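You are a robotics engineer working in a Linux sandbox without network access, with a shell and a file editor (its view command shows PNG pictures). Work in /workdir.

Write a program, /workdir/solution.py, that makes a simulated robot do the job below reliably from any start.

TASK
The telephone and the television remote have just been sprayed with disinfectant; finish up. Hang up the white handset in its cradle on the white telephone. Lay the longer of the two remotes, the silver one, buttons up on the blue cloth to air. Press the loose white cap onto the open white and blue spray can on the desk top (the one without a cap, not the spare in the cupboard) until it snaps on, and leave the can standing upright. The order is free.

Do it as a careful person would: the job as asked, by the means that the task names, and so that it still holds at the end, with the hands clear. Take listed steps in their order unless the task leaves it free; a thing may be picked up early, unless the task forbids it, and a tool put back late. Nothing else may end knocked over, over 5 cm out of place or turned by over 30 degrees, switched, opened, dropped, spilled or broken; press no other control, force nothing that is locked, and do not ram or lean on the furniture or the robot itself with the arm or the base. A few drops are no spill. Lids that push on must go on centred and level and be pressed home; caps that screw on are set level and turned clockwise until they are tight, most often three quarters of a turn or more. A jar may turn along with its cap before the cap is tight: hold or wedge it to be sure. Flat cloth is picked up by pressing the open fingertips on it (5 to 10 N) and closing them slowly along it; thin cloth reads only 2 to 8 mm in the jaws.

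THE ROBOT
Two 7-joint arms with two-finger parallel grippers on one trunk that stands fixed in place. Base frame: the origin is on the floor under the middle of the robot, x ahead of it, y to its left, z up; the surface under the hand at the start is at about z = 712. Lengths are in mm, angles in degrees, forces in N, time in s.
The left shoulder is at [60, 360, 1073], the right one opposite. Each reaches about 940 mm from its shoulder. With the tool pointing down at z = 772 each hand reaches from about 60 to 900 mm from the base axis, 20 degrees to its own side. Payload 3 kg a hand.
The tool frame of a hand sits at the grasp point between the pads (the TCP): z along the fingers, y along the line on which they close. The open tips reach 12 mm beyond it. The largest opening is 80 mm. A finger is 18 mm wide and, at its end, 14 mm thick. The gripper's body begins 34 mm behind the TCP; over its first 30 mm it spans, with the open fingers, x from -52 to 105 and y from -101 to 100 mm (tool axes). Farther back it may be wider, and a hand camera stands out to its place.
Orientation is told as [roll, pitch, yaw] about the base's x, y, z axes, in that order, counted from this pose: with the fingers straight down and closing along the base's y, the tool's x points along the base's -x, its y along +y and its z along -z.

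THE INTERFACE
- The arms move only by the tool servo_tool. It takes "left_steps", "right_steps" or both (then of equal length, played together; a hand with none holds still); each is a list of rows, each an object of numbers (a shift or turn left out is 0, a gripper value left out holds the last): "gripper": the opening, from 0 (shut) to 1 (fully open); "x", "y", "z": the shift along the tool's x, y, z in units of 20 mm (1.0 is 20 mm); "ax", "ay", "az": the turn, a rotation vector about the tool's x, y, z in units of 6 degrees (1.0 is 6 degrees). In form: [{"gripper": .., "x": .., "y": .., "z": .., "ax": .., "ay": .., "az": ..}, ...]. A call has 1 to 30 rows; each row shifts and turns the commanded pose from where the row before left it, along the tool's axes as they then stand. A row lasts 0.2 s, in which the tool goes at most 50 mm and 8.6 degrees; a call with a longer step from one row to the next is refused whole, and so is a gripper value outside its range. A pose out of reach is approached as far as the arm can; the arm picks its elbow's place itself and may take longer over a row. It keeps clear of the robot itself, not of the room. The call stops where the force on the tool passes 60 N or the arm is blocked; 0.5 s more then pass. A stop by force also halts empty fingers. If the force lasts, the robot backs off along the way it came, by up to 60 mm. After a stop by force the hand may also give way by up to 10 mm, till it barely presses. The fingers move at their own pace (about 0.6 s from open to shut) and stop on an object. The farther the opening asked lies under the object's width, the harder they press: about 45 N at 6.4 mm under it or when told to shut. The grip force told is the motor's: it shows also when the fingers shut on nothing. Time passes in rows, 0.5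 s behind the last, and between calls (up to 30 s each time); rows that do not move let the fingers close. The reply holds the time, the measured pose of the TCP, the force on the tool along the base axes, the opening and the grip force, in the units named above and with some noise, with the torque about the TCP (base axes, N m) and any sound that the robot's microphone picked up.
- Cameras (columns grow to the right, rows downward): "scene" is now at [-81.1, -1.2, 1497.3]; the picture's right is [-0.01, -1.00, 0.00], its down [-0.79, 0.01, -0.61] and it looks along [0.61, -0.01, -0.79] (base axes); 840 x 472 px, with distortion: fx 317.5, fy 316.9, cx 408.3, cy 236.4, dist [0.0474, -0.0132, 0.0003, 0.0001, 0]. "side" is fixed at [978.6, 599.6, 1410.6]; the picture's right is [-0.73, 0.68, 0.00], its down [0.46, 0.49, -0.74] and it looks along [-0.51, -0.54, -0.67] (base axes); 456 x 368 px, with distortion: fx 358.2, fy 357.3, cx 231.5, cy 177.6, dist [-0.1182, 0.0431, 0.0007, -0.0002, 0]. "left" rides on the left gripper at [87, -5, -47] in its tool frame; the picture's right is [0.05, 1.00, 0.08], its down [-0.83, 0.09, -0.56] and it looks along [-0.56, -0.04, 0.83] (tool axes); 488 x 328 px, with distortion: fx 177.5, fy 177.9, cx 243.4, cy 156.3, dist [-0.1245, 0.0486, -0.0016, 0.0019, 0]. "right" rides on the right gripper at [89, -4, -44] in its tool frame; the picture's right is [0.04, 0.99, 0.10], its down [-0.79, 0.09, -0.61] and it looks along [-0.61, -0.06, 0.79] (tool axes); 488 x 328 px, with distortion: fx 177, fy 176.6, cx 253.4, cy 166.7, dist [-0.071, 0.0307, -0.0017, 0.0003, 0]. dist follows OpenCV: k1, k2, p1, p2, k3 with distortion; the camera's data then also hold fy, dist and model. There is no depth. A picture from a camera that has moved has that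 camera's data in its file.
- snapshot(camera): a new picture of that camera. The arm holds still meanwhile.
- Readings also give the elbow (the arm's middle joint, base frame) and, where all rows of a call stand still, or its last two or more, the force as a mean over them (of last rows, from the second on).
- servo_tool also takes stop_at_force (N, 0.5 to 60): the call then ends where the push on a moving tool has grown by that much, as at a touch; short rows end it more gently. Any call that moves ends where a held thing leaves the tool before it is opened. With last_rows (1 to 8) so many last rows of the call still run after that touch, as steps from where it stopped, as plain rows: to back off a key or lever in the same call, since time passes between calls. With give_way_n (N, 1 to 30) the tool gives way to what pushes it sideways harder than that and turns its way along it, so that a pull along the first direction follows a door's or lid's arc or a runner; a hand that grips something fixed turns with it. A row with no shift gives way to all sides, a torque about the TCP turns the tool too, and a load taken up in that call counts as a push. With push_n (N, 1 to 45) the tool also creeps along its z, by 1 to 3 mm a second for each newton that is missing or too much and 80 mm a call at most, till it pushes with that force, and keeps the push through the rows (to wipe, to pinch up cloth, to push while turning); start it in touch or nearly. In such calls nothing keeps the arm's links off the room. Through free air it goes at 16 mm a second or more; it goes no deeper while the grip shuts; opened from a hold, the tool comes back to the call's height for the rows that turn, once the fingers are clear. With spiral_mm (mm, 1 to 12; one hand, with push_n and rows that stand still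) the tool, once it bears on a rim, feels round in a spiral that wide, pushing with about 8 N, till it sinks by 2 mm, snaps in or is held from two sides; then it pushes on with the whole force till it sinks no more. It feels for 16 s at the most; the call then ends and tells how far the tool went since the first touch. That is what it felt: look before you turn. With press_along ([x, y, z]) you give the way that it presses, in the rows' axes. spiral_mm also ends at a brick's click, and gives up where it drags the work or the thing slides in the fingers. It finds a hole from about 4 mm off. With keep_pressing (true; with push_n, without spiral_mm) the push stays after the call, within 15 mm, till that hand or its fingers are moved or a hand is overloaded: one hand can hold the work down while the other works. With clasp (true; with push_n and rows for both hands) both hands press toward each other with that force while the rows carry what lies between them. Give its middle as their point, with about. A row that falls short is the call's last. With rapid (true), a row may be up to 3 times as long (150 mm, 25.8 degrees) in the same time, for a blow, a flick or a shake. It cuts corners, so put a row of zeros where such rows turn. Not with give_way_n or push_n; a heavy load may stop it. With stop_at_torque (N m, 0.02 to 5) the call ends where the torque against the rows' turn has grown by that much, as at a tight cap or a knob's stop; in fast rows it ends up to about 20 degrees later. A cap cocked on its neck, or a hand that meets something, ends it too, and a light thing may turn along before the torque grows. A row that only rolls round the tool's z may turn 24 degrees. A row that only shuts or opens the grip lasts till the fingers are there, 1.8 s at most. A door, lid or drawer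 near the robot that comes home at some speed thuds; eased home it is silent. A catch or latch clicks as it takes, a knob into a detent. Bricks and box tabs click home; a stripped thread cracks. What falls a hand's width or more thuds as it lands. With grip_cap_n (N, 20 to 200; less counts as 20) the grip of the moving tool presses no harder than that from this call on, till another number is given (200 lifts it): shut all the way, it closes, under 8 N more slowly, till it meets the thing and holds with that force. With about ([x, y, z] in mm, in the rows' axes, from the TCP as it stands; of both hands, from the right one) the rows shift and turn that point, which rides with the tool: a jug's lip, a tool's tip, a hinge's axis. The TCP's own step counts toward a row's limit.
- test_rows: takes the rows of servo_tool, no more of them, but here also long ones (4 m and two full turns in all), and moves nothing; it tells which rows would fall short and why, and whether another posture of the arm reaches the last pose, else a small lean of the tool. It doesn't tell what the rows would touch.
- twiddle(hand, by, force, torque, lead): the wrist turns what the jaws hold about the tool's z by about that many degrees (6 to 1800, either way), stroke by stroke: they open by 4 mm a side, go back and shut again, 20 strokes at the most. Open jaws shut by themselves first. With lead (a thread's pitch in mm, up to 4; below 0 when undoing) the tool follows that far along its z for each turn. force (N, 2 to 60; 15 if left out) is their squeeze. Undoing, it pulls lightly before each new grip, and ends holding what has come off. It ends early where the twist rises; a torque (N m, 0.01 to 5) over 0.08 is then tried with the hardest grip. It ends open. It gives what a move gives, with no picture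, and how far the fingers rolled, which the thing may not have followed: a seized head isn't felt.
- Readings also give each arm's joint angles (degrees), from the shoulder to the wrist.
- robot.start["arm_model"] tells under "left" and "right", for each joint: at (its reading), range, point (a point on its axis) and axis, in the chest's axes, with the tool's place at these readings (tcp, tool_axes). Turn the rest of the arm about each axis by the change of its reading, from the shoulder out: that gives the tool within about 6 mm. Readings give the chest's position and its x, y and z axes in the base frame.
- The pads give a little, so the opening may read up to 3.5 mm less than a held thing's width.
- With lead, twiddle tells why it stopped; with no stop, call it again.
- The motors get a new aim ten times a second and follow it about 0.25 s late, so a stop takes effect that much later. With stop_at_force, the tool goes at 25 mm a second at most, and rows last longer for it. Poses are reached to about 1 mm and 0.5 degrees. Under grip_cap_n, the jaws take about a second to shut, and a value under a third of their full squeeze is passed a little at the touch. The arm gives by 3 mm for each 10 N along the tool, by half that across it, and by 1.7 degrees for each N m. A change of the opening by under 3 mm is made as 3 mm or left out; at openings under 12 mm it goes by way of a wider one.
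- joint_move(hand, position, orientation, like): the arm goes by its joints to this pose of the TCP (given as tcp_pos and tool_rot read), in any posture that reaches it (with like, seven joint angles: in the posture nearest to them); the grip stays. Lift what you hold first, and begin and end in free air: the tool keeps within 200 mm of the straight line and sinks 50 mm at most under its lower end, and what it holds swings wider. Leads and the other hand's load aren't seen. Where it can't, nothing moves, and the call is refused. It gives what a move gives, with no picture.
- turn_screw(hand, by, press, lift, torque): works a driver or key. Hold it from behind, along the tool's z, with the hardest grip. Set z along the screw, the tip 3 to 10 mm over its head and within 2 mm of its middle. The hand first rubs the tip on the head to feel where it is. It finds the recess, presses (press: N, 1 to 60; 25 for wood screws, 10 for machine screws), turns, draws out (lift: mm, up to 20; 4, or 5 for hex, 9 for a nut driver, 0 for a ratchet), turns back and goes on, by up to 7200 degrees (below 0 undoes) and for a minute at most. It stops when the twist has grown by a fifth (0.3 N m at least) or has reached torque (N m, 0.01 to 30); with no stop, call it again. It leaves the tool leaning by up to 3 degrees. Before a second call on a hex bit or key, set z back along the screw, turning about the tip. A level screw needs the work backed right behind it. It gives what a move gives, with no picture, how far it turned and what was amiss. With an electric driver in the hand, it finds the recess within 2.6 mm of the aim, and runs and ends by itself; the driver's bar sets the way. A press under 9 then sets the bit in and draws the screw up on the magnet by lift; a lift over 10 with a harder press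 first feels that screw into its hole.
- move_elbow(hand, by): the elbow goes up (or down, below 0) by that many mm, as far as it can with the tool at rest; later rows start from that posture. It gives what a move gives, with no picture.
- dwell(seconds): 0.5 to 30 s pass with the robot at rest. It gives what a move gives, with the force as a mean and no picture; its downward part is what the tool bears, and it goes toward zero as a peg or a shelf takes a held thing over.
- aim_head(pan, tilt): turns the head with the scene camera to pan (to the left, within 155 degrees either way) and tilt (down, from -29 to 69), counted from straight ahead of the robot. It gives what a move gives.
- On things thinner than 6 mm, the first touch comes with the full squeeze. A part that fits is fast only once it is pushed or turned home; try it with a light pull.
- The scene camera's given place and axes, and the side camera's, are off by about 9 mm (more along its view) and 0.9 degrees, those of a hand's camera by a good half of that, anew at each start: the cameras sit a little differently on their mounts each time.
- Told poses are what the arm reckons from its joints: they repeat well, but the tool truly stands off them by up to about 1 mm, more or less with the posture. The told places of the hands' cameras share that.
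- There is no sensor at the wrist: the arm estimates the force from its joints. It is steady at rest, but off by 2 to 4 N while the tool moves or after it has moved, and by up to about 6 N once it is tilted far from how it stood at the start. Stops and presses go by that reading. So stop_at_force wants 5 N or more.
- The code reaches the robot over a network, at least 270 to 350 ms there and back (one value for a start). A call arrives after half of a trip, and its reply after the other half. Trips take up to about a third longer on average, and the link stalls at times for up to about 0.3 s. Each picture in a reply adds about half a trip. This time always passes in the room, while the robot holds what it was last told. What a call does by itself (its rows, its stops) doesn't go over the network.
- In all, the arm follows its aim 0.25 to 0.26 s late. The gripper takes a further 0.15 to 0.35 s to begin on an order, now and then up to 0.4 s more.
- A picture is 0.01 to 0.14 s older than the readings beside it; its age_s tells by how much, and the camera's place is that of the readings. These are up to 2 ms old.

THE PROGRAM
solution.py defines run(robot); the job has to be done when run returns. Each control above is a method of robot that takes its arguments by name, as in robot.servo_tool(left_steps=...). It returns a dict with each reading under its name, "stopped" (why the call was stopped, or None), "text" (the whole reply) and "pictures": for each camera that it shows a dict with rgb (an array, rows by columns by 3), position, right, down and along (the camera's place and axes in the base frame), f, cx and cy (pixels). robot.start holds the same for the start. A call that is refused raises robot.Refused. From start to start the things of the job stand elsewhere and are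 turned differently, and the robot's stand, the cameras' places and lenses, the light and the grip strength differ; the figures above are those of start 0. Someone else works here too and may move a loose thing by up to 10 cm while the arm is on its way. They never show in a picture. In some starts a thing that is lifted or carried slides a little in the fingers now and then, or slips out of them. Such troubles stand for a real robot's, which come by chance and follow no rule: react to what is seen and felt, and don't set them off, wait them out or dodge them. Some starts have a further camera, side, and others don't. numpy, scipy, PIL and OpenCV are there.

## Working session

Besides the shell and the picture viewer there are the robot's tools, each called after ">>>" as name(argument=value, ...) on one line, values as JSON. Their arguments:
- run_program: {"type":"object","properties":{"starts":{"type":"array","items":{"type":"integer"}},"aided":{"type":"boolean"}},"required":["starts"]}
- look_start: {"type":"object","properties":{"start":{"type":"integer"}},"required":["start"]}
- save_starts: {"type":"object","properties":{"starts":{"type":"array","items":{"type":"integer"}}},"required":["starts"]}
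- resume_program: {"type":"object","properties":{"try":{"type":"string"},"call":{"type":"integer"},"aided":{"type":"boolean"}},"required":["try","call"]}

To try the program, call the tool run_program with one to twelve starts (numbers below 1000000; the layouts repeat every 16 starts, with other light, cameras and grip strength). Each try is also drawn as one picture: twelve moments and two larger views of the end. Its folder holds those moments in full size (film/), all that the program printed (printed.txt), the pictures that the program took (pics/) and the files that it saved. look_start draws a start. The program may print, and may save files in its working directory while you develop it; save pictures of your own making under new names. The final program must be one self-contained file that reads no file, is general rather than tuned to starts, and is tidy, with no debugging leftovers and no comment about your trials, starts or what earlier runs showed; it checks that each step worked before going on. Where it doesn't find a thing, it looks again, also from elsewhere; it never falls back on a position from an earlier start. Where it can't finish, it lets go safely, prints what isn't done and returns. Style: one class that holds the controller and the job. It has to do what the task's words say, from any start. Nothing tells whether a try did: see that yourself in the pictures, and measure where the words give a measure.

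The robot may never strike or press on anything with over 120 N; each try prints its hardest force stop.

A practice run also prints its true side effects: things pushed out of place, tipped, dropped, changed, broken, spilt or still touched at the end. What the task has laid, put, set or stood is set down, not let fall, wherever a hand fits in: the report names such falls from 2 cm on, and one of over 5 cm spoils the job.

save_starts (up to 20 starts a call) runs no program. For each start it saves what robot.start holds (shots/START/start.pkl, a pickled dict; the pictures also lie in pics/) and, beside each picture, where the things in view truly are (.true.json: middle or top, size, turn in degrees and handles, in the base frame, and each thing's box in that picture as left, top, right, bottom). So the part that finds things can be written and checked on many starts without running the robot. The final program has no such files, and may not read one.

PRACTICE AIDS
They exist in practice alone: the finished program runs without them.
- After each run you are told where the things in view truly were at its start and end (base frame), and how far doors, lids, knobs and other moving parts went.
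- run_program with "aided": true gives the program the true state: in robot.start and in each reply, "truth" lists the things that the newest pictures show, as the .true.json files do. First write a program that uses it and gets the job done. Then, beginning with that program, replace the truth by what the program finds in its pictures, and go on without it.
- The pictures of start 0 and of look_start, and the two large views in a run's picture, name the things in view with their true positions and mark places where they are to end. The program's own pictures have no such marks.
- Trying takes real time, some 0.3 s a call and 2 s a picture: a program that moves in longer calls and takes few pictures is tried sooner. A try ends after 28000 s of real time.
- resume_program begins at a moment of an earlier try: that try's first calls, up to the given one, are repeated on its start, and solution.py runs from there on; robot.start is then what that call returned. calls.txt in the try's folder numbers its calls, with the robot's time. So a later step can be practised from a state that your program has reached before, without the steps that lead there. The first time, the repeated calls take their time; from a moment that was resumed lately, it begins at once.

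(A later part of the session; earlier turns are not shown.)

```bash
cd /workdir && sed -n '331,$p' dev/p4.py
```

```text
                found = self.seek_near(last, views)
            self.things[kind] = found
            if not found:
                views, aim = self.survey_views(), None
                self.take_stock(views, [kind])
            if not self.things[kind]:
                raise RuntimeError(f"the {kind} is not to be seen")
            self.things[kind] = self.examine(self.things[kind], views)
            views = [without(view, self.things[kind]) for view in views]

    def examine(self, thing, views):
        """A thing, with what its outline leaves open settled: which way round and which way up it is."""
        if thing.kind == "remote":
            return changed(thing, sure=True, buttons_up=shows_buttons(views, thing))
        if thing.kind == "cap" and 45 < lean_of(thing) < 135:
            ends = [self.end_view(way) for way in (thing, turned_round(thing))]
            thing = self.follow(thing, ends + views) or thing
            debug("ends", [[round(hollowness(view, way), 2) for view in ends + views] for way in (thing, turned_round(thing))])
            return right_way_round(ends + views, thing)
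        return thing if thing.sure else right_way_round(views, thing)

    # ------------------------------------------------------------ planning

    def others(self, kind):
        return [thing for thing in self.things.values() if thing and thing.kind not in (kind, "cloth")]

    def obstacles(self, kind):
        return Record(desk=self.desk, things=[surface_of(thing) for thing in self.others(kind)])

    def goals_of(self, thing):
        """The poses in which a thing may end, each with a cost."""
        cord = self.inspect_cloth() if thing.kind == "remote" else None
        base = levelled(self.things[BASE_OF[thing.kind]])
        seat = changed(thing, pos=placed(base, SEATS[base.kind]), axes=base.axes, cost=0.0, base=base.kind, manner="set")
        if thing.kind == "handset":
            return [seat]
        if thing.kind == "cap":
            return [changed(seat, axes=turn(UP * yaw)) for yaw in range(0, 360, 20)]
        goals = []
        for x, y, yaw in product((0, -14, 14), (0, -14, 14), range(0, 360, 15)):
            goal = changed(seat, pos=seat.pos + [x, y, 0], axes=base.axes @ turn(UP * yaw))
            crowding = max(20 - gap_between(goal, box_of(goal), cord), 0)
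            goal.cost = (x * x + y * y) / 60 + (wrap(yaw - 45, 90) / 30) ** 2 + (crowding / 3) ** 2
            goals.append(goal)
        return sorted(goals, key=lambda goal: goal.cost)

    def inspect_cloth(self):
        """Look where the cloth lies by now; returns points of the cord, if that lies on or near it."""
        view = without(self.head_view(self.things["cloth"].pos), self.things["remote"])
        cloth = self.follow(self.things["cloth"], [view])
        if not cloth:
            raise RuntimeError("the cloth is no longer where it was")
        self.things["cloth"] = cloth
        around = grid(cloth.pos + [80, 0, 0], (160, 200), 4, self.desk + 10)
        return around[(light_map([view], around) > 0.45) & (blue_map([view], around) < 0.15)]

    def taken_ground(self, kind):
        """Points of everything on the desk but this thing and its cord."""
        thing, cloth = self.things[kind], self.things["cloth"]
        apart = np.linalg.norm(self.clutter - placed(thing, CORD_PLUG), axis=1) > (90 if kind == "handset" else 0)
        return np.vstack([*self.obstacles(kind).things, self.clutter[apart], *([surface_of(cloth)] if cloth else [])])

    def free_poses(self, thing, attitudes, step):
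        """Poses of a thing on the bare desk, within the rectangle that the things of the job span."""
        points = grid(thing.pos, (450, 450), step, self.desk).reshape(-1, 3)
        low, high = self.spread.min(0) + [90, 0, -50], self.spread.max(0) + [0, 50, 0]
        points = points[((points > low) & (points < high)).all(1)]
        taken = self.taken_ground(thing.kind)
        models = [resting(thing, axes, np.zeros(3)) for axes in attitudes]
        poses = (changed(model, pos=model.pos + point) for point, model in product(points, models))
        return [pose for pose in poses if gap_between(pose, box_of(pose), taken) > 0.4 * step]

    def stops_for(self, thing, goal):
        """Poses in which a thing may be left on its way to a goal, each with a cost. A slanting cap lies down."""
        yaws = heading(thing.axes[:, 0]) + np.arange(0, 360, 20)
        pitches = (0, 108, -108) if thing.kind == "cap" else (0,)
        attitudes = [turn(UP * yaw) @ turn([0, pitch, 0]) for yaw, pitch in product(yaws, pitches)]
        stops = []
        for pose in self.free_poses(thing, attitudes, 75 if thing.kind == "cap" else 30):
            cost = 22 + (level_distance(pose.pos, thing.pos) + level_distance(pose.pos, goal.pos)) / 60
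            if thing.kind == "handset":
                cost += self.cord_cost(thing, pose) + (turn_of(relative(goal, pose).axes)[2] / 60) ** 2
            stops.append(changed(pose, base=None, manner="set", cost=cost))
        return [stop for stop in stops if stop.cost < np.inf]

    def cord_cost(self, handset, stop):
        """A cost for the cord lying under the handset at a stop; infinite if it's short or sweeps a can."""
        socket = placed(self.things["phone"], CORD_SOCKET)
        before, after = (np.linspace(socket, placed(pose, CORD_PLUG), 15) for pose in (handset, stop))
        if level_distance(socket, after[-1]) > max(level_distance(socket, before[-1]), 310 * self.scale):
            return np.inf
        cans = np.reshape([thing.pos for thing in self.things.values() if thing and thing.kind in CAN_FRONT], (-1, 3))
        gaps = [cdist(cord, cans).min(initial=500) for cord in np.linspace(before, after, 6)]
        if min(gaps) < min(gaps[0] - 5, 55):
            return np.inf
        cups = placed(stop, [(-67, 0, 0), (67, 0, 0)])
        return (max(60 - cdist(cups, np.vstack([before[:11], after[:11]])).min(), 0) / 15) ** 2

    def doubt(self, pose, opening):
        """A cost for fingers that would come down on clutter, and for a grasp like one tried before."""
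        cost = sum(2 * max(6 - gap_between(pose, [box], self.clutter), 0) for box in finger_boxes(opening))
        for off in (relative(earlier, pose) for earlier in self.tried):
            cost += 10 * np.exp(-off.pos @ off.pos / 400) * (1 + (np.linalg.norm(turn_of(off.axes)) < 15))
        return cost

    def grasps_now(self, thing, grasps, obstacles):
        rated = [changed(grasp, cost=grasp.cost + self.doubt(carried(thing, grasp), grasp.opening))
                 for grasp in workable(thing, grasps, obstacles)]
        return sorted(rated, key=lambda grasp: grasp.cost)

    def ways_of(self, thing, grasps, obstacles):
        """Ways to move a thing to its goal or, where that is awkward, to a better place to take it from."""
        goals = self.goals_of(thing)
        ways = transfers(thing, grasps, goals, obstacles)
        if ways and ways[0].cost < 30:
            return ways
        stops = self.stops_for(thing, goals[0])
        if thing.kind == "handset":
            root = placed(self.things["phone"], np.linspace(CORD_SOCKET, CORD_SOCKET - [100, 0, 0], 5))
            meeting = np.array([np.clip(root[-1, 0], 500, 620), 110, self.travel_height() - 20])
            ways += handovers(thing, grasps, meeting, obstacles)
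            if lean_of(thing) < 10 and thing.pos[2] < self.desk + 12:
                taken = np.vstack([self.taken_ground(thing.kind), root])
                slides = [changed(stop, manner="slid") for stop in stops if slides_freely(thing, stop, taken)]
                short = [stop for stop in slides
                         if level_distance(stop.pos, thing.pos) < 220 and stop.axes[:, 0] @ thing.axes[:, 0] > 0.4]
                ways += relays(thing, self.grasps_now(thing, presses_on(thing), obstacles), short, goals, obstacles)
                stops = slides + [changed(stop, cost=stop.cost + 20) for stop in stops]
        return ways + relays(thing, grasps if thing.kind in ROUND else varied(grasps), stops, goals, obstacles)

    def can_go(self, thing, way, obstacles):
        """Whether the arms can follow a way to move a thing."""
        grasp, goal = way.grasp, way.goal
        start, end = carried(thing, grasp), carried(goal, grasp)
        high = [at_height(pose, self.travel_height()) for pose in (start, end)]
        if goal.manner == "slid":
            return (way_is_clear(grasp.hand, start, end, held_by(grasp, thing), grasp.opening, obstacles, 2)
                    and self.can_follow(grasp.hand, [high[0], start, end, high[1]]))
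        if goal.manner == "handed":
            taking = carried(goal, goal.taker)
            return (self.can_follow(goal.taker.hand, [backed_off(taking), taking])
                    and self.can_follow(grasp.hand, [high[0], start, high[0], end, backed_off(end)]))
        return self.can_follow(grasp.hand, [high[0], start, *high, end])

    def plan(self, kind, held_grasp=None):
        """The cheapest way to move a thing, from where it lies or from the grasp by which it is held."""
        thing, obstacles = levelled(self.things[kind]), self.obstacles(kind)
        grasps = [held_grasp] if held_grasp else self.grasps_now(thing, grasps_of(thing), obstacles)
        for way in sorted(self.ways_of(thing, grasps, obstacles), key=lambda way: way.cost)[:60]:
            debug("plan", kind, "-", way.grasp.hand, way.goal.manner, "cost", round(way.cost), "at", way.grasp.pos.round(), way.grasp.width and round(way.grasp.width), *(angles_of(way.grasp.hand, carried(pose, way.grasp)).round() for pose in (thing, way.goal)), "to", way.goal.pos.round(), round(heading(way.goal.axes[:, 0])), round(lean_of(way.goal)), getattr(way.goal, "base", None), *(round(arm_at(way.grasp.hand, carried(pose, way.grasp)).stretch) for pose in (thing, way.goal)))
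            if self.can_go(thing, way, obstacles):
                self.tried.append(carried(thing, way.grasp))
                return way
        raise RuntimeError(f"neither hand has a free way to move the {kind}")

    # ------------------------------------------------------------ handling

    def work_on(self, kind, troubled):
        """Make one move toward a step's end, look at the outcome, and tell whether the step is done."""
        base = BASE_OF[kind]
        if troubled or not (self.things[kind] and self.things[base] and self.things[kind].sure):
            self.locate(kind, base)
            if self.is_done(kind):
                return True
        self.park_both()
        way = self.plan(kind)
        if kind in HOME and self.in_place(kind):
            self.press_on_top(kind, way.grasp)
        elif way.goal.manner == "slid":
            self.slide(kind, way)
        else:
            self.take(kind, way.grasp)
            while way.goal.manner == "handed":
                self.hand_over(way.goal)
                way = self.plan(kind, way.goal.taker)
            self.put(way.goal)
        self.locate(*([kind, base] if way.goal.base else [kind]))
        return self.is_done(kind)

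    def in_place(self, kind):
        """Whether a thing is where it belongs. One that fell there is still to be set down properly."""
        thing, base = self.things[kind], levelled(self.things[BASE_OF[kind]])
        off = thing.pos - placed(base, SEATS[base.kind])
        debug("in place?", self.now["t"], kind, off.round(1), round(lean_of(thing), 1), self.gone_home, getattr(thing, "buttons_up", None))
        return (np.hypot(*off[:2]) < (35 if kind == "remote" else 6) and abs(off[2]) < 5 and lean_of(thing) < 5
                and kind not in self.fallen)

    def is_done(self, kind):
        return self.in_place(kind) and (kind in self.gone_home if kind in HOME else self.things[kind].buttons_up)

    def approach(self, kind, grasp):
        """Bring the hand to just over a grasp, checking on the way that the thing is still there."""
        hand = grasp.hand
        self.travel(hand, at_height(carried(levelled(self.things[kind]), grasp), self.travel_height()))
        self.set_opening(hand, grasp.opening)
        for height in (90, 35, 22):
            seen, view = self.things[kind], self.look(hand)
            if fit_outline([view], seen, freedoms(1), (2,)).seen > 30:
                seen = self.follow(seen, [view], 0.35)
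            if not seen:
                raise RuntimeError(f"the {kind} is no longer where it was")
            self.things[kind] = seen
            self.ease_to(hand, raised(carried(levelled(seen), grasp), height))

    def drag(self, hand, pose, force):
        """Go level to a pose while pressing down."""
        start = self.pose(hand)
        poses = between(hand, start, at_height(pose, start.pos[2]), np.linspace(0, 1, 31))
        self.press(hand, force, rows_through(poses))

    def slide(self, kind, way):
        """Draw a thing over the desk, in the grip or under the fingertips, so that its cord can't get under it."""
        hand = way.grasp.hand
        if way.grasp.width:
            self.take(kind, way.grasp)
            self.drag(hand, self.tool_for(way.goal), 6)
            debug("dragged", (carried(self.pose(hand), self.load.held).pos - way.goal.pos).round(1), self.now[f"{hand}_force"])
            self.let_go()
            return
        self.approach(kind, way.grasp)
        if not self.move(hand, raised(carried(levelled(self.things[kind]), way.grasp), -6), step=3, touch=5):
            raise RuntimeError(f"the fingertips missed the {kind}")
        self.drag(hand, carried(way.goal, way.grasp), 9)
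        self.things[kind] = way.goal
        self.stand_clear(hand)

    def press_on_top(self, kind, grasp):
        """Press a thing home with the shut fingertips."""
        hand, pose = grasp.hand, carried(levelled(self.things[kind]), grasp)
        self.travel(hand, at_height(pose, self.travel_height()))
        self.set_opening(hand, 0)
        if self.move(hand, pose, step=3, touch=5):
            self.press_home(hand, kind)
        self.stand_clear(hand)

    def stand_clear(self, hand):
        self.move(hand, raised(self.pose(hand), 40), step=10)
        self.rise(hand)
        self.set_opening(hand, FULL_OPENING)

    def take(self, kind, grasp):
        self.approach(kind, grasp)
        self.gone_home.discard(kind)
        hand, thing = grasp.hand, levelled(self.things[kind])
        self.ease_to(hand, carried(thing, grasp))
        self.set_opening(hand, 0)
        self.load = Record(hand=hand, opening=grasp.opening, held=held_by(grasp, thing),
                           origin=changed(thing, base=None, manner="set"))
        debug("take", kind, self.opening(hand), round(grasp.width, 1), self.now[f"{hand}_finger_force"], relative(carried(thing, grasp), self.pose(hand)).pos.round(1))
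        if abs(self.opening(hand) - grasp.width) > 6:
            self.let_go()
            raise RuntimeError(f"the fingers did not close properly on the {kind}")

    def hand_over(self, meeting):
        """Hold the handset out and have the other hand take it; whichever hand ends up empty backs off."""
        giver, grasp = self.load.hand, meeting.taker
        self.move(giver, raised(self.pose(giver), 30), step=8)
        self.rise(giver)
        self.move(giver, self.tool_for(meeting), step=25)
        self.set_opening(grasp.hand, grasp.opening)
        self.move(grasp.hand, backed_off(carried(meeting, grasp)))
        try:
            self.check_load()
            thing = self.things[meeting.kind] = carried(self.pose(giver), self.load.held)
            self.ease_to(grasp.hand, carried(thing, grasp))
            self.set_opening(grasp.hand, 0)
            debug("handed", self.now["t"], self.opening(grasp.hand), round(grasp.width, 1), self.now[f"{grasp.hand}_force"])
            if abs(self.opening(grasp.hand) - grasp.width) > 6:
                raise RuntimeError(f"the {grasp.hand} hand did not get hold of the {thing.kind}")
            self.load = Record(hand=grasp.hand, opening=grasp.opening, held=held_by(grasp, thing), origin=None)
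        finally:
            empty = OTHER[self.load.hand] if self.load else grasp.hand
            self.set_opening(empty, 60)
            self.move(empty, backed_off(self.pose(empty)), step=10)
            self.park(empty)

    def give_up_load(self):
        """Note where the held thing is as it leaves the hand."""
        load, self.load = self.load, None
        self.things[load.held.kind] = carried(self.pose(load.hand), load.held)
        return load

    def let_go(self):
        if self.load:
            load = self.give_up_load()
            self.set_opening(load.hand, load.opening)
            self.stand_clear(load.hand)

    def put_back(self):
        if self.load and self.load.origin:
            self.put(self.load.origin)

    def leave_here(self):
        """Lower whatever is held till it rests on something, and let go."""
        if self.load:
            try:
                self.move(self.load.hand, at_height(self.pose(self.load.hand), self.desk), step=5, touch=6)
            finally:
                self.let_go()

    def tool_for(self, goal):
        """The tool pose that brings the held thing to this pose."""
        return carried(goal, relative(self.load.held, Record(pos=np.zeros(3), axes=np.eye(3))))

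    def check_load(self):
        """Measure how the held thing now sits in the fingers; returns the view, with it masked."""
        view, tool, held = self.look(self.load.hand), self.pose(self.load.hand), self.load.held
        x, y, z = tool.axes.T
        still = np.zeros(3)
        moves = [np.r_[shift, spin, 0] for shift, spin in
                 ((4 * x, still), (0.8 * y, still), (4 * z, still), (still, 3 * y), (still, 0.7 * z))]
        fits = []
        for pitch, along, out in product((0, -7, 7, -14, 14, -22, 22), (0, -7, 7), (0, 6)):
            guess = carried(tool, carried(Record(pos=np.array([along, 0, out]), axes=turn([0, pitch, 0])), held))
            fit = relative(tool, fit_outline([view], guess, moves, (5, 4, 3, 2, 2)))
            slid = relative(held, fit)
            fits.append(changed(fit, merit=fit.support - 0.005 * np.linalg.norm([*slid.pos, *turn_of(slid.axes)])))
            if fit.support > 0.93:
                break
        best = max(fits, key=lambda fit: fit.merit)
        debug("load", self.now["t"], (best.pos - held.pos).round(1), turn_of(best.axes @ held.axes.T).round(1), round(best.support, 2), round(fits[0].support, 2))
        if best.support > 0.4:
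            self.load.held = best
        return without(view, carried(tool, self.load.held))

    def check_base(self, goal, view):
        """Make sure that the phone or can is still under the held thing; returns the goal anew."""
        hand, before = self.load.hand, self.things[goal.base]
        mark, support = (changed(before, kind="dome"), 0.55) if goal.base == "can" else (before, 0.35)
        base = self.follow(mark, [view], support)
        if not base:
            over = self.pose(hand)
            self.move(hand, changed(over, pos=over.pos - 130 * unit(over.axes[:, 0] * [1, 1, 0]) + 20 * UP), step=25)
            base = self.follow(mark, [self.check_load()], support)
            self.move(hand, over, step=25)
        if not base:
            raise RuntimeError(f"the {goal.base} is no longer where it was")
        self.things[goal.base] = changed(base, kind=goal.base)
        return carried(levelled(base), relative(levelled(before), goal))

    def carry_over(self, goal, clearance, cord_pull):
        """Lift the held thing as little as will clear everything, and carry it over its goal.

        The handset comes in low from behind, so that its cord trails it instead of lying under it.
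        """
        hand, held = self.load.hand, self.load.held
        start, end = self.pose(hand), self.tool_for(raised(goal, clearance))
        is_clear = partial(way_is_clear, hand, held=held, opening=self.load.opening,
                           obstacles=self.obstacles(held.kind), margin=22)
        z = max(start.pos[2] + 45, end.pos[2], self.desk + (150 if held.kind == "handset" else 0))
        while z < self.travel_height() and not is_clear(at_height(start, z), at_height(end, z)):
            z += 15
        self.move(hand, raised(start, 30), step=8)
        self.move(hand, at_height(start, z), step=20)
        self.move(hand, at_height(end, z), step=25)
        debug("carry", self.now["t"], round(z - self.desk), self.now[f"{hand}_force"])
        for offset in RUN_UPS if goal.base == "phone" else ():
            behind = changed(goal, pos=placed(goal, offset))
            low = self.tool_for(raised(behind, clearance))
            span = level_distance(placed(behind, CORD_PLUG), placed(self.things["phone"], CORD_SOCKET))
            high = at_height(low, max(z, self.desk + np.sqrt(max((cord_pull * self.scale) ** 2 - span ** 2, 0))))
            if is_clear(self.pose(hand), high) and is_clear(high, low) and is_clear(low, end):
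                self.move(hand, high, step=25)
                debug("run-up", offset, round(high.pos[2] - self.desk), self.now[f"{hand}_force"])
                self.check_load()
                self.move(hand, self.tool_for(raised(behind, clearance + 30)), step=20)
                self.ease_to(hand, self.tool_for(raised(behind, clearance)))
                break
        self.check_load()
        self.ease_to(hand, self.tool_for(raised(goal, clearance)))

    def set_down(self, goal, cord_pull=0.0):
        """Carry the held thing to a goal and lower it by touch; tells whether it got all the way down."""
        hand, kind = self.load.hand, self.load.held.kind
        rim = self.scale * (BOUNDS["can"][1, 2] - CAP_SEAT[2] if goal.base == "can" else 8)
        self.carry_over(goal, rim + 35, cord_pull)
        view = self.check_load()
        if goal.base in ("phone", "can"):
            goal = self.check_base(goal, view)
        self.gone_home.discard(kind)
        if self.move(hand, self.tool_for(raised(goal, rim + 12)), step=5, touch=8):
            debug("met early", self.now["t"], (carried(self.pose(hand), self.load.held).pos - goal.pos).round(1))
            return False
        self.check_load()
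        self.ease_to(hand, self.tool_for(raised(goal, rim + 12)))
        touched = self.move(hand, self.tool_for(raised(goal, -8)), step=2.5, touch=5)
        debug("touch", self.now["t"], kind, touched, (carried(self.pose(hand), self.load.held).pos - goal.pos).round(1), self.now[f"{hand}_force"])
        if not touched or self.height_over(goal) > 12:
            return False
        self.press(hand, 7)
        debug("put", self.now["t"], kind, (carried(self.pose(hand), self.load.held).pos - goal.pos).round(1), self.now[f"{hand}_force"])
        return self.height_over(goal) < 4

    def height_over(self, goal):
        return carried(self.pose(self.load.hand), self.load.held).pos[2] - goal.pos[2]

    def slip_off(self, goal):
        """Draw the held thing off whatever it has come down on, to the bare desk beside its goal."""
        hand, obstacles, taken = self.load.hand, self.obstacles(goal.kind), self.taken_ground(goal.kind)
        for x, y in ((40, 0), (80, 0), (40, 50), (40, -50), (-40, 0)):
            spot = changed(goal, pos=goal.pos + turn(UP * heading(goal.axes[:, 0])) @ [x, y, 0])
            if (self.height_over(goal) < 20 and gap_between(spot, box_of(spot), taken) > 8
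                    and strain(hand, self.tool_for(spot), self.load.opening, obstacles) < np.inf):
                self.drag(hand, self.tool_for(spot), 6)
                self.check_load()
                debug("slip off", x, y, round(self.height_over(goal), 1))
                if self.height_over(goal) < 4:
                    return True
        return False

    def put(self, goal):
        """Set the held thing down at a goal, press it home and let go. On the desk, a spot nearby will do."""
        hand, kind = self.load.hand, self.load.held.kind
        if goal.base:
            is_down = any(self.set_down(goal, cord_pull) for cord_pull in (270, 305, 340))
        else:
            is_down = self.set_down(goal) or self.slip_off(goal)
        if not is_down:
            raise RuntimeError(f"the {kind} does not come down on the {goal.base or 'desk'}")
        self.fallen.discard(kind)
        if kind in HOME and goal.base:
            self.press_home(hand, kind)
        self.let_go()

    def press_home(self, hand, kind):
        """Press harder and harder till the thing is heard to go home, then ease off."""
        for force in HOME[kind].forces:
            if kind not in self.gone_home:
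                self.press(hand, force)
                debug("press", force, self.pose(hand).pos, self.now[f"{hand}_force"])
        if kind not in self.gone_home:
            self.steer(hand, raised(self.pose(hand), -6), step=1, touch=7)
            debug("press more", self.pose(hand).pos, self.now[f"{hand}_force"])
        self.press(hand, 4)
        debug("eased", self.pose(hand).pos, self.now[f"{hand}_force"])


class Recorder:  # DEBUG
    def __init__(self, robot):  # DEBUG
        self.robot, self.start, self.Refused = robot, robot.start, robot.Refused  # DEBUG
        self.note("start", {}, robot.start)  # DEBUG
    def note(self, name, arguments, reply):  # DEBUG
        import pickle  # DEBUG
        pictures = {c: {k: v for k, v in p.items() if k != "rgb"} for c, p in (reply.get("pictures") or {}).items()}  # DEBUG
        with open("replies.pkl", "ab") as file:  # DEBUG
            pickle.dump((name, arguments, {**reply, "pictures": pictures}), file)  # DEBUG
        return reply  # DEBUG
    def __getattr__(self, name):  # DEBUG
        return lambda **arguments: self.note(name, arguments, getattr(self.robot, name)(**arguments))  # DEBUG
def run(robot):
    robot = Recorder(robot)  # DEBUG
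    DeskJob(robot).run()
```

```bash
cd /workdir && cat dev/h2.py; cat dev/sum.sh; cat dev/mk.sh; cat dev/t14.py; cat dev/t8.py | head -80; cat dev/t7.py | head -60
```

```text
# harness: drops things (opens the fingers in mid-carry) to practise recovery
import sys; sys.path.insert(0,'/workdir/dev')
import importlib, sol; importlib.reload(sol)
from sol import *
KINDS=__KINDS__; DROPS=__DROPS__
class Dropper(DeskJob):
    def carry_over(self,goal,clearance,cord_pull):
        kind=self.load.held.kind
        if goal.base and self.left.get(kind,0)>0:
            self.left[kind]-=1; hand=self.load.hand; move=self.move; n=[0]; share=self.rng.uniform(0,0.9)
            def fake(h,g,step=45.0,touch=None):
                n[0]+=1
                if n[0]==3:
                    move(h,between(h,self.pose(h),g,[share])[0],step); debug('DROP',self.now['t'],kind,self.pose(h).pos.round(),round(self.pose(h).pos[2]-self.desk))
                    self.move=move; load=self.give_up_load(); self.set_opening(h,load.opening); self.call('dwell',seconds=1.5)
                    self.things[kind]=changed(at_height(self.things[kind],self.desk),sure=False); self.fallen.add(kind); raise RuntimeError('dropped')
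                return move(h,g,step,touch)
            self.move=fake
        try: super().carry_over(goal,clearance,cord_pull)
        finally: self.__dict__.pop('move',None)
def run(robot):
    j=Dropper(Recorder(robot)); j.left={k:DROPS for k in KINDS}; j.rng=np.random.default_rng(int(np.asarray(robot.start['pictures']['scene']['rgb']).sum()))
    j.get_bearings(False)
    for k in KINDS: print(k,j.keep_trying(partial(j.work_on,k),5+3*DROPS))
    j.withdraw()
#!/bin/sh
# sum.sh runprefix : short account of each try
for d in /workdir/runs/$1_start*; do echo "== $(basename $d)"; grep -h "^plan\|^heard\|^TROUBLE\|^missed\|^met early\|^slip off\|^press more" $d/debug.txt | sed 's/  */ /g; s/\[ /[/g' | awk '/^plan/{print $1,$2,$3,$4,$5,$6,$7,$(NF-2);next}{print}' | tr '\n' ';' | cut -c1-900; echo; for k in handset cap remote; do grep "^in place.* $k " $d/debug.txt | tail -1 | sed 's/  */ /g; s/in place? //; s/{.*}//; s/None//' | tr '\n' '|'; done; echo; done
#!/bin/sh
cd /workdir/dev; cat p[1-9].py > sol.py; cp sol.py ../solution.py
from t13 import *
from t8 import chain
for run in sys.argv[1:]:
    j=stock(run); print('==',run,j.things['handset'].pos.round(),round(heading(j.things['handset'].axes[:,0])),len(j.clutter)); chain(j,'handset'); chain(j,'cap'); chain(j,'remote')
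import sol,time,sys
from sol import *
from t7 import world
sol.debug=lambda *a:print(*a[3:]) if a[0]=='plan' else 0
def job(s):
    W=world(s);j=DeskJob(Record(start={'t':0}));j.things={k:W.get(k) for k in SHAPES};j.desk=W['handset'].pos[2];j.scale=W['handset'].scale
    j.spread=np.vstack([surface_of(j.things[k]) for k in [*STEPS,*BASE_OF.values()]])
    j.park=lambda h:0;j.can_follow=lambda h,w:True;return j
def chain(j,kind):
    t=time.time()
    held=None
    for k in range(5):
        try: w=j.plan(kind,held)
        except RuntimeError as e: print(e);break
        j.things[kind]=w.goal; held=w.goal.taker if w.goal.manner=='handed' else None
        if not held and w.goal.base: break
    if time.time()-t>8: print('  ',round(time.time()-t,1),'s')
if __name__=='__main__':
  for s in map(int,sys.argv[1:]):
    j=job(s);print('==',s,j.things['handset'].pos.round(),round(heading(j.things['handset'].axes[:,0])));chain(j,'handset')
import sol,time
from sol import *
from data import *
from truth import truth
from mont import mont
ims=[]
def world(s):
    T=truth(s+16)|truth(s)
    if s in SETS: T=pickle.load(open(f'/workdir/runs/008_start{s}/log.pkl','rb'))[-1]['truth']
    return {k:true_thing(sol,T,k) for k in SHAPES if NAMES[k] in T}
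if __name__=='__main__':
  for s in (2,4,8,13,9,12,14,7):
    W=world(s);im=np.zeros((420,480,3),np.uint8);px=lambda P:(np.c_[(420-P[:,1]),(1080-P[:,0])]*0.55).astype(np.int32)
    for k,t in W.items():
        for part in SHAPES[k]: cv2.polylines(im,[cv2.convexHull(px(placed(t,part)))],True,(255,255,255) if 'green' not in k else (0,255,0))
    t=W['handset'];cv2.circle(im,tuple(px(placed(t,[(-105,0,0)]))[0]),4,(0,255,255),-1)
    for h in SIDE:
        r=np.sqrt(714**2-(t.pos[2]+31+207-1073)**2)+88;cv2.circle(im,tuple(px(SHOULDER[h][None])[0]),int(r*0.55),(0,0,255))
    cv2.putText(im,f"{s} s{t.scale:.2f}",(5,20),0,0.7,(0,255,255));ims.append(im);print(s,t.pos,round(heading(t.axes[:,0])))
  mont(ims,'v.png',4)
```

```bash
cd /workdir && sed 's/__KINDS__/["handset"]/; s/__DROPS__/1/' dev/h2.py > solution.py && echo ok
```

```text
ok
```

>>> run_program(starts=[144,145,147], aided=true)

```text
start 144: the program ran to its end; ended at 500 s after 241 calls; force stops 0; side effects: tv remote lies mostly off the cloth; picture: runs/032_start144/film.png
truly, at the start (base frame, mm): telephone handset middle [572.0, 95.0, 733.0], turned -55.0 degrees; telephone cradle top [665.0, 323.0, 744.0], turned -91.0 degrees; television remote middle [349.0, -193.0, 723.0], turned 175.0 degrees; blue screen cloth middle [379.0, 176.0, 715.0], its own corners [[455.0, 250.0, 716.0], [309.0, 252.0, 715.0], [307.0, 107.0, 715.0], [451.0, 105.0, 715.0]], 100% lying open; disinfectant spray can middle [635.0, -61.0, 792.0], turned -64.0 degrees; disinfectant spray button middle [635.0, -61.0, 881.0], slid to -0.0 (shut 0.0, open 2.0); green fogger cap middle [439.0, 17.0, 838.0], turned -122.0 degrees; order sheet middle [575.0, -309.0, 712.0], its own corners [[675.0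, -175.0, 712.0], [471.0, -179.0, 712.0], [475.0, -443.0, 712.0], [680.0, -439.0, 712.0]], 100% lying open; black cleaner cap middle [424.0, -404.0, 869.0], turned 174.0 degrees; telephone redial key middle [615.0, 261.0, 746.0], slid to -0.0 (shut 0.0, open 2.0); television remote last channel button middle [406.0, -198.0, 735.0], slid to -0.0 (shut 0.0, open 1.0); telephone flash key middle [615.0, 231.0, 746.0], slid to -0.0 (shut 0.0, open 2.0); green fogger can middle [439.0, 17.0, 774.0], turned -122.0 degrees; telephone star key middle [642.0, 265.0, 746.0], slid to -0.0 (shut 0.0, open 2.0); coiled handset cord middle [471.0, 164.0, 723.0]; telephone number zero key middle [641.0, 246.0, 746.0], slid to -0.0 (shut 0.0, open 2.0)
truly, at the end (base frame, mm): telephone handset middle [663.0, 324.0, 765.0], turned -91.0 degrees; telephone cradle top [665.0, 323.0, 744.0], turned -91.0 degrees; television remote middle [349.0, -193.0, 723.0], turned 175.0 degrees; blue screen cloth middle [378.0, 177.0, 716.0], its own corners [[454.0, 254.0, 714.0], [308.0, 253.0, 715.0], [306.0, 106.0, 715.0], [452.0, 108.0, 715.0]], 100% lying open; disinfectant spray can middle [635.0, -61.0, 792.0], turned -64.0 degrees; black cleaner cap middle [424.0, -404.0, 869.0], turned 174.0 degrees; stereo power button middle [489.0, 694.0, 797.0], slid to -0.0 (shut 0.0, open 2.0); stereo source button middle [519.0, 694.0, 797.0], slid to -0.0 (shut 0.0, open 2.0); stereo tuning knob middle [505.0, 748.0, 807.0], turned to 0.0 degrees (shut 0.0, open 270.0); black screen cleaner can middle [424.0, -404.0, 785.0], turned 174.0 degrees; second binder clip lever middle [459.0, -614.0, 733.0], turned to -0.0 degrees (shut 0.0, open 38.0); black dish middle [478.0, -614.0, 733.0], turned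 179.0 degrees; binder clip middle [458.0, -609.0, 725.0], turned 5.0 degrees; first binder clip lever middle [497.0, -614.0, 733.0], turned to -0.0 degrees (shut 0.0, open 38.0)
truly, parts that move: disinfectant spray button slides from 0 (shut) to 2 (open) mm: -0 at the start, -0 to -0 on the way, -0 at the end; telephone redial key slides from 0 (shut) to 2 (open) mm: -0 at the start, -0 to -0 on the way, -0 at the end; television remote last channel button slides from 0 (shut) to 1 (open) mm: -0 at the start, -0 to -0 on the way, -0 at the end; telephone flash key slides from 0 (shut) to 2 (open) mm: -0 at the start, -0 to -0 on the way, -0 at the end; telephone star key slides from 0 (shut) to 2 (open) mm: -0 at the start, -0 to -0 on the way, -0 at the end; telephone number zero key slides from 0 (shut) to 2 (open) mm: -0 at the start, -0 to -0 on the way, -0 at the end; television remote number zero button slides from 0 (shut) to 1 (open) mm: -0 at the start, -0 to -0 on the way, -0 at the end; card case lid turns from 0 (shut) to 115 (open) degrees: -0 at the start, -0 to -0 on the way, -0 at the end
Trouble: dropped
handset True

start 145: the program ran to its end; ended at 889 s after 391 calls; force stops 0; side effects: handset tipped; tv remote lies mostly off the cloth; picture: runs/032_start145/film.png
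truly, at the start (base frame, mm): telephone handset middle [636.0, 125.0, 708.0], turned 136.0 degrees; telephone cradle top [647.0, 380.0, 719.0], turned -86.0 degrees; television remote middle [390.0, -123.0, 698.0], turned -11.0 degrees; blue screen cloth middle [380.0, 214.0, 691.0], its own corners [[448.0, 292.0, 691.0], [305.0, 282.0, 690.0], [316.0, 140.0, 690.0], [456.0, 151.0, 690.0]], 100% lying open; disinfectant spray can middle [586.0, -31.0, 766.0], turned -129.0 degrees; disinfectant spray button middle [586.0, -31.0, 853.0], slid to -0.0 (shut 0.0, open 2.0); telephone redial key middle [603.0, 316.0, 721.0], slid to -0.0 (shut 0.0, open 2.0); telephone flash key middle [605.0, 286.0, 721.0], slid to -0.0 (shut 0.0, open 2.0); telephone star key middle [629.0, 322.0, 721.0], slid to -0.0 (shut 0.0, open 2.0); telephone number zero key middle [630.0, 303.0, 721.0], slid to -0.0 (shut 0.0, open 2.0); coiled handset cord middle [621.0, 277.0, 721.0]; telephone hash key middle [632.0, 284.0, 721.0], slid to -0.0 (shut 0.0, open 2.0); telephone number seven key middle [648.0, 323.0, 721.0], slid to -0.0 (shut 0.0, open 2.0); telephone number eight key middle [649.0, 304.0, 721.0], slid to -0.0 (shut 0.0, open 2.0); telephone number nine key middle [650.0, 285.0, 721.0], slid to -0.0 (shut 0.0, open 2.0); telephone number four key middle [666.0, 324.0, 721.0], slid to -0.0 (shut 0.0, open 2.0)
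truly, at the end (base frame, mm): telephone handset middle [489.0, 112.0, 796.0], turned 162.0 degrees; telephone cradle top [647.0, 380.0, 719.0], turned -86.0 degrees; television remote middle [390.0, -123.0, 698.0], turned -11.0 degrees; blue screen cloth middle [380.0, 214.0, 691.0], its own corners [[448.0, 292.0, 691.0], [305.0, 282.0, 690.0], [316.0, 140.0, 690.0], [456.0, 151.0, 690.0]], 100% lying open; disinfectant spray can middle [586.0, -31.0, 766.0], turned -129.0 degrees; stereo power button middle [445.0, 728.0, 771.0], slid to -0.0 (shut 0.0, open 2.0); black cleaner cap middle [471.0, -349.0, 841.0], turned 179.0 degrees; stereo source button middle [474.0, 730.0, 771.0], slid to -0.0 (shut 0.0, open 2.0); stereo tuning knob middle [456.0, 782.0, 780.0], turned to 0.0 degrees (shut 0.0, open 270.0)
truly, parts that move: disinfectant spray button slides from 0 (shut) to 2 (open) mm: -0 at the start, -0 to -0 on the way, -0 at the end; telephone redial key slides from 0 (shut) to 2 (open) mm: -0 at the start, -0 to -0 on the way, -0 at the end; telephone flash key slides from 0 (shut) to 2 (open) mm: -0 at the start, -0 to -0 on the way, -0 at the end; telephone star key slides from 0 (shut) to 2 (open) mm: -0 at the start, -0 to -0 on the way, -0 at the end; telephone number zero key slides from 0 (shut) to 2 (open) mm: -0 at the start, -0 to -0 on the way, -0 at the end; telephone hash key slides from 0 (shut) to 2 (open) mm: -0 at the start, -0 to -0 on the way, -0 at the end; telephone number seven key slides from 0 (shut) to 2 (open) mm: -0 at the start, -0 to -0 on the way, -0 at the end; telephone number eight key slides from 0 (shut) to 2 (open) mm: -0 at the start, -0 to -0 on the way, -0 at the end
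Trouble: dropped
Trouble: neither hand has a free way to move the handset
Trouble: the handset is not to be seen
Trouble: the handset is not to be seen
Trouble: the handset is not to be seen
Trouble: the handset is not to be seen
Trouble: the handset is not to be seen
Trouble: the handset is not to be seen
handset False

start 147: the program ran to its end; ended at 931 s after 448 calls; force stops 0; side effects: tv remote lies mostly off the cloth; picture: runs/032_start147/film.png
truly, at the start (base frame, mm): telephone handset middle [757.0, -174.0, 738.0], turned -105.0 degrees; telephone cradle top [668.0, 325.0, 745.0], turned -89.0 degrees; television remote middle [371.0, -177.0, 724.0], turned -162.0 degrees; blue screen cloth middle [384.0, 165.0, 716.0], its own corners [[458.0, 243.0, 716.0], [310.0, 239.0, 716.0], [314.0, 93.0, 716.0], [460.0, 96.0, 715.0]], 100% lying open; disinfectant spray can middle [582.0, -136.0, 794.0], turned -20.0 degrees; disinfectant spray button middle [582.0, -136.0, 884.0], slid to -0.0 (shut 0.0, open 2.0); black cleaner cap middle [450.0, -421.0, 872.0], turned 176.0 degrees; order sheet middle [601.0, -319.0, 713.0], its own corners [[699.0, -180.0, 713.0], [492.0, -189.0, 713.0], [503.0, -457.0, 713.0], [711.0, -448.0, 713.0]], 100% lying open; telephone redial key middle [620.0, 260.0, 747.0], slid to -0.0 (shut 0.0, open 2.0); telephone flash key middle [621.0, 229.0, 747.0], slid to -0.0 (shut 0.0, open 2.0); green fogger cap middle [453.0, 22.0, 840.0], turned -128.0 degrees; telephone star key middle [647.0, 265.0, 747.0], slid to -0.0 (shut 0.0, open 2.0); telephone number zero key middle [648.0, 245.0, 747.0], slid to -0.0 (shut 0.0, open 2.0); telephone number seven key middle [667.0, 265.0, 747.0],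 slid to -0.0 (shut 0.0, open 2.0); telephone hash key middle [648.0, 226.0, 747.0], slid to -0.0 (shut 0.0, open 2.0); telephone number eight key middle [667.0, 246.0, 747.0], slid to -0.0 (shut 0.0, open 2.0)
truly, at the end (base frame, mm): telephone handset middle [668.0, 325.0, 767.0], turned -89.0 degrees; telephone cradle top [668.0, 325.0, 745.0], turned -89.0 degrees; television remote middle [371.0, -177.0, 724.0], turned -162.0 degrees; blue screen cloth middle [386.0, 167.0, 716.0], its own corners [[458.0, 250.0, 715.0], [311.0, 239.0, 716.0], [316.0, 92.0, 716.0], [462.0, 100.0, 715.0]], 100% lying open; disinfectant spray can middle [582.0, -136.0, 794.0], turned -20.0 degrees; black cleaner cap middle [450.0, -421.0, 872.0], turned 176.0 degrees; stereo power button middle [477.0, 694.0, 799.0], slid to -0.0 (shut 0.0, open 2.0); stereo source button middle [508.0, 695.0, 799.0], slid to -0.0 (shut 0.0, open 2.0); stereo tuning knob middle [491.0, 749.0, 809.0], turned to 0.0 degrees (shut 0.0, open 270.0); black screen cleaner can middle [450.0, -421.0, 786.0], turned 176.0 degrees; second binder clip lever middle [492.0, -632.0, 735.0], turned to -0.0 degrees (shut 0.0, open 38.0)
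truly, parts that move: disinfectant spray button slides from 0 (shut) to 2 (open) mm: -0 at the start, -0 to -0 on the way, -0 at the end; telephone redial key slides from 0 (shut) to 2 (open) mm: -0 at the start, -0 to -0 on the way, -0 at the end; telephone flash key slides from 0 (shut) to 2 (open) mm: -0 at the start, -0 to -0 on the way, -0 at the end; telephone star key slides from 0 (shut) to 2 (open) mm: -0 at the start, -0 to -0 on the way, -0 at the end; telephone number zero key slides from 0 (shut) to 2 (open) mm: -0 at the start, -0 to -0 on the way, -0 at the end; telephone number seven key slides from 0 (shut) to 2 (open) mm: -0 at the start, -0 to -0 on the way, -0 at the end; telephone hash key slides from 0 (shut) to 2 (open) mm: -0 at the start, -0 to -0 on the way, -0 at the end; telephone number eight key slides from 0 (shut) to 2 (open) mm: -0 at the start, -0 to -0 on the way, -0 at the end
Trouble: the handset slipped out of the fingers
Trouble: dropped
Trouble: the handset slipped out of the fingers
Trouble: the handset does not come down on the phone
handset True
```

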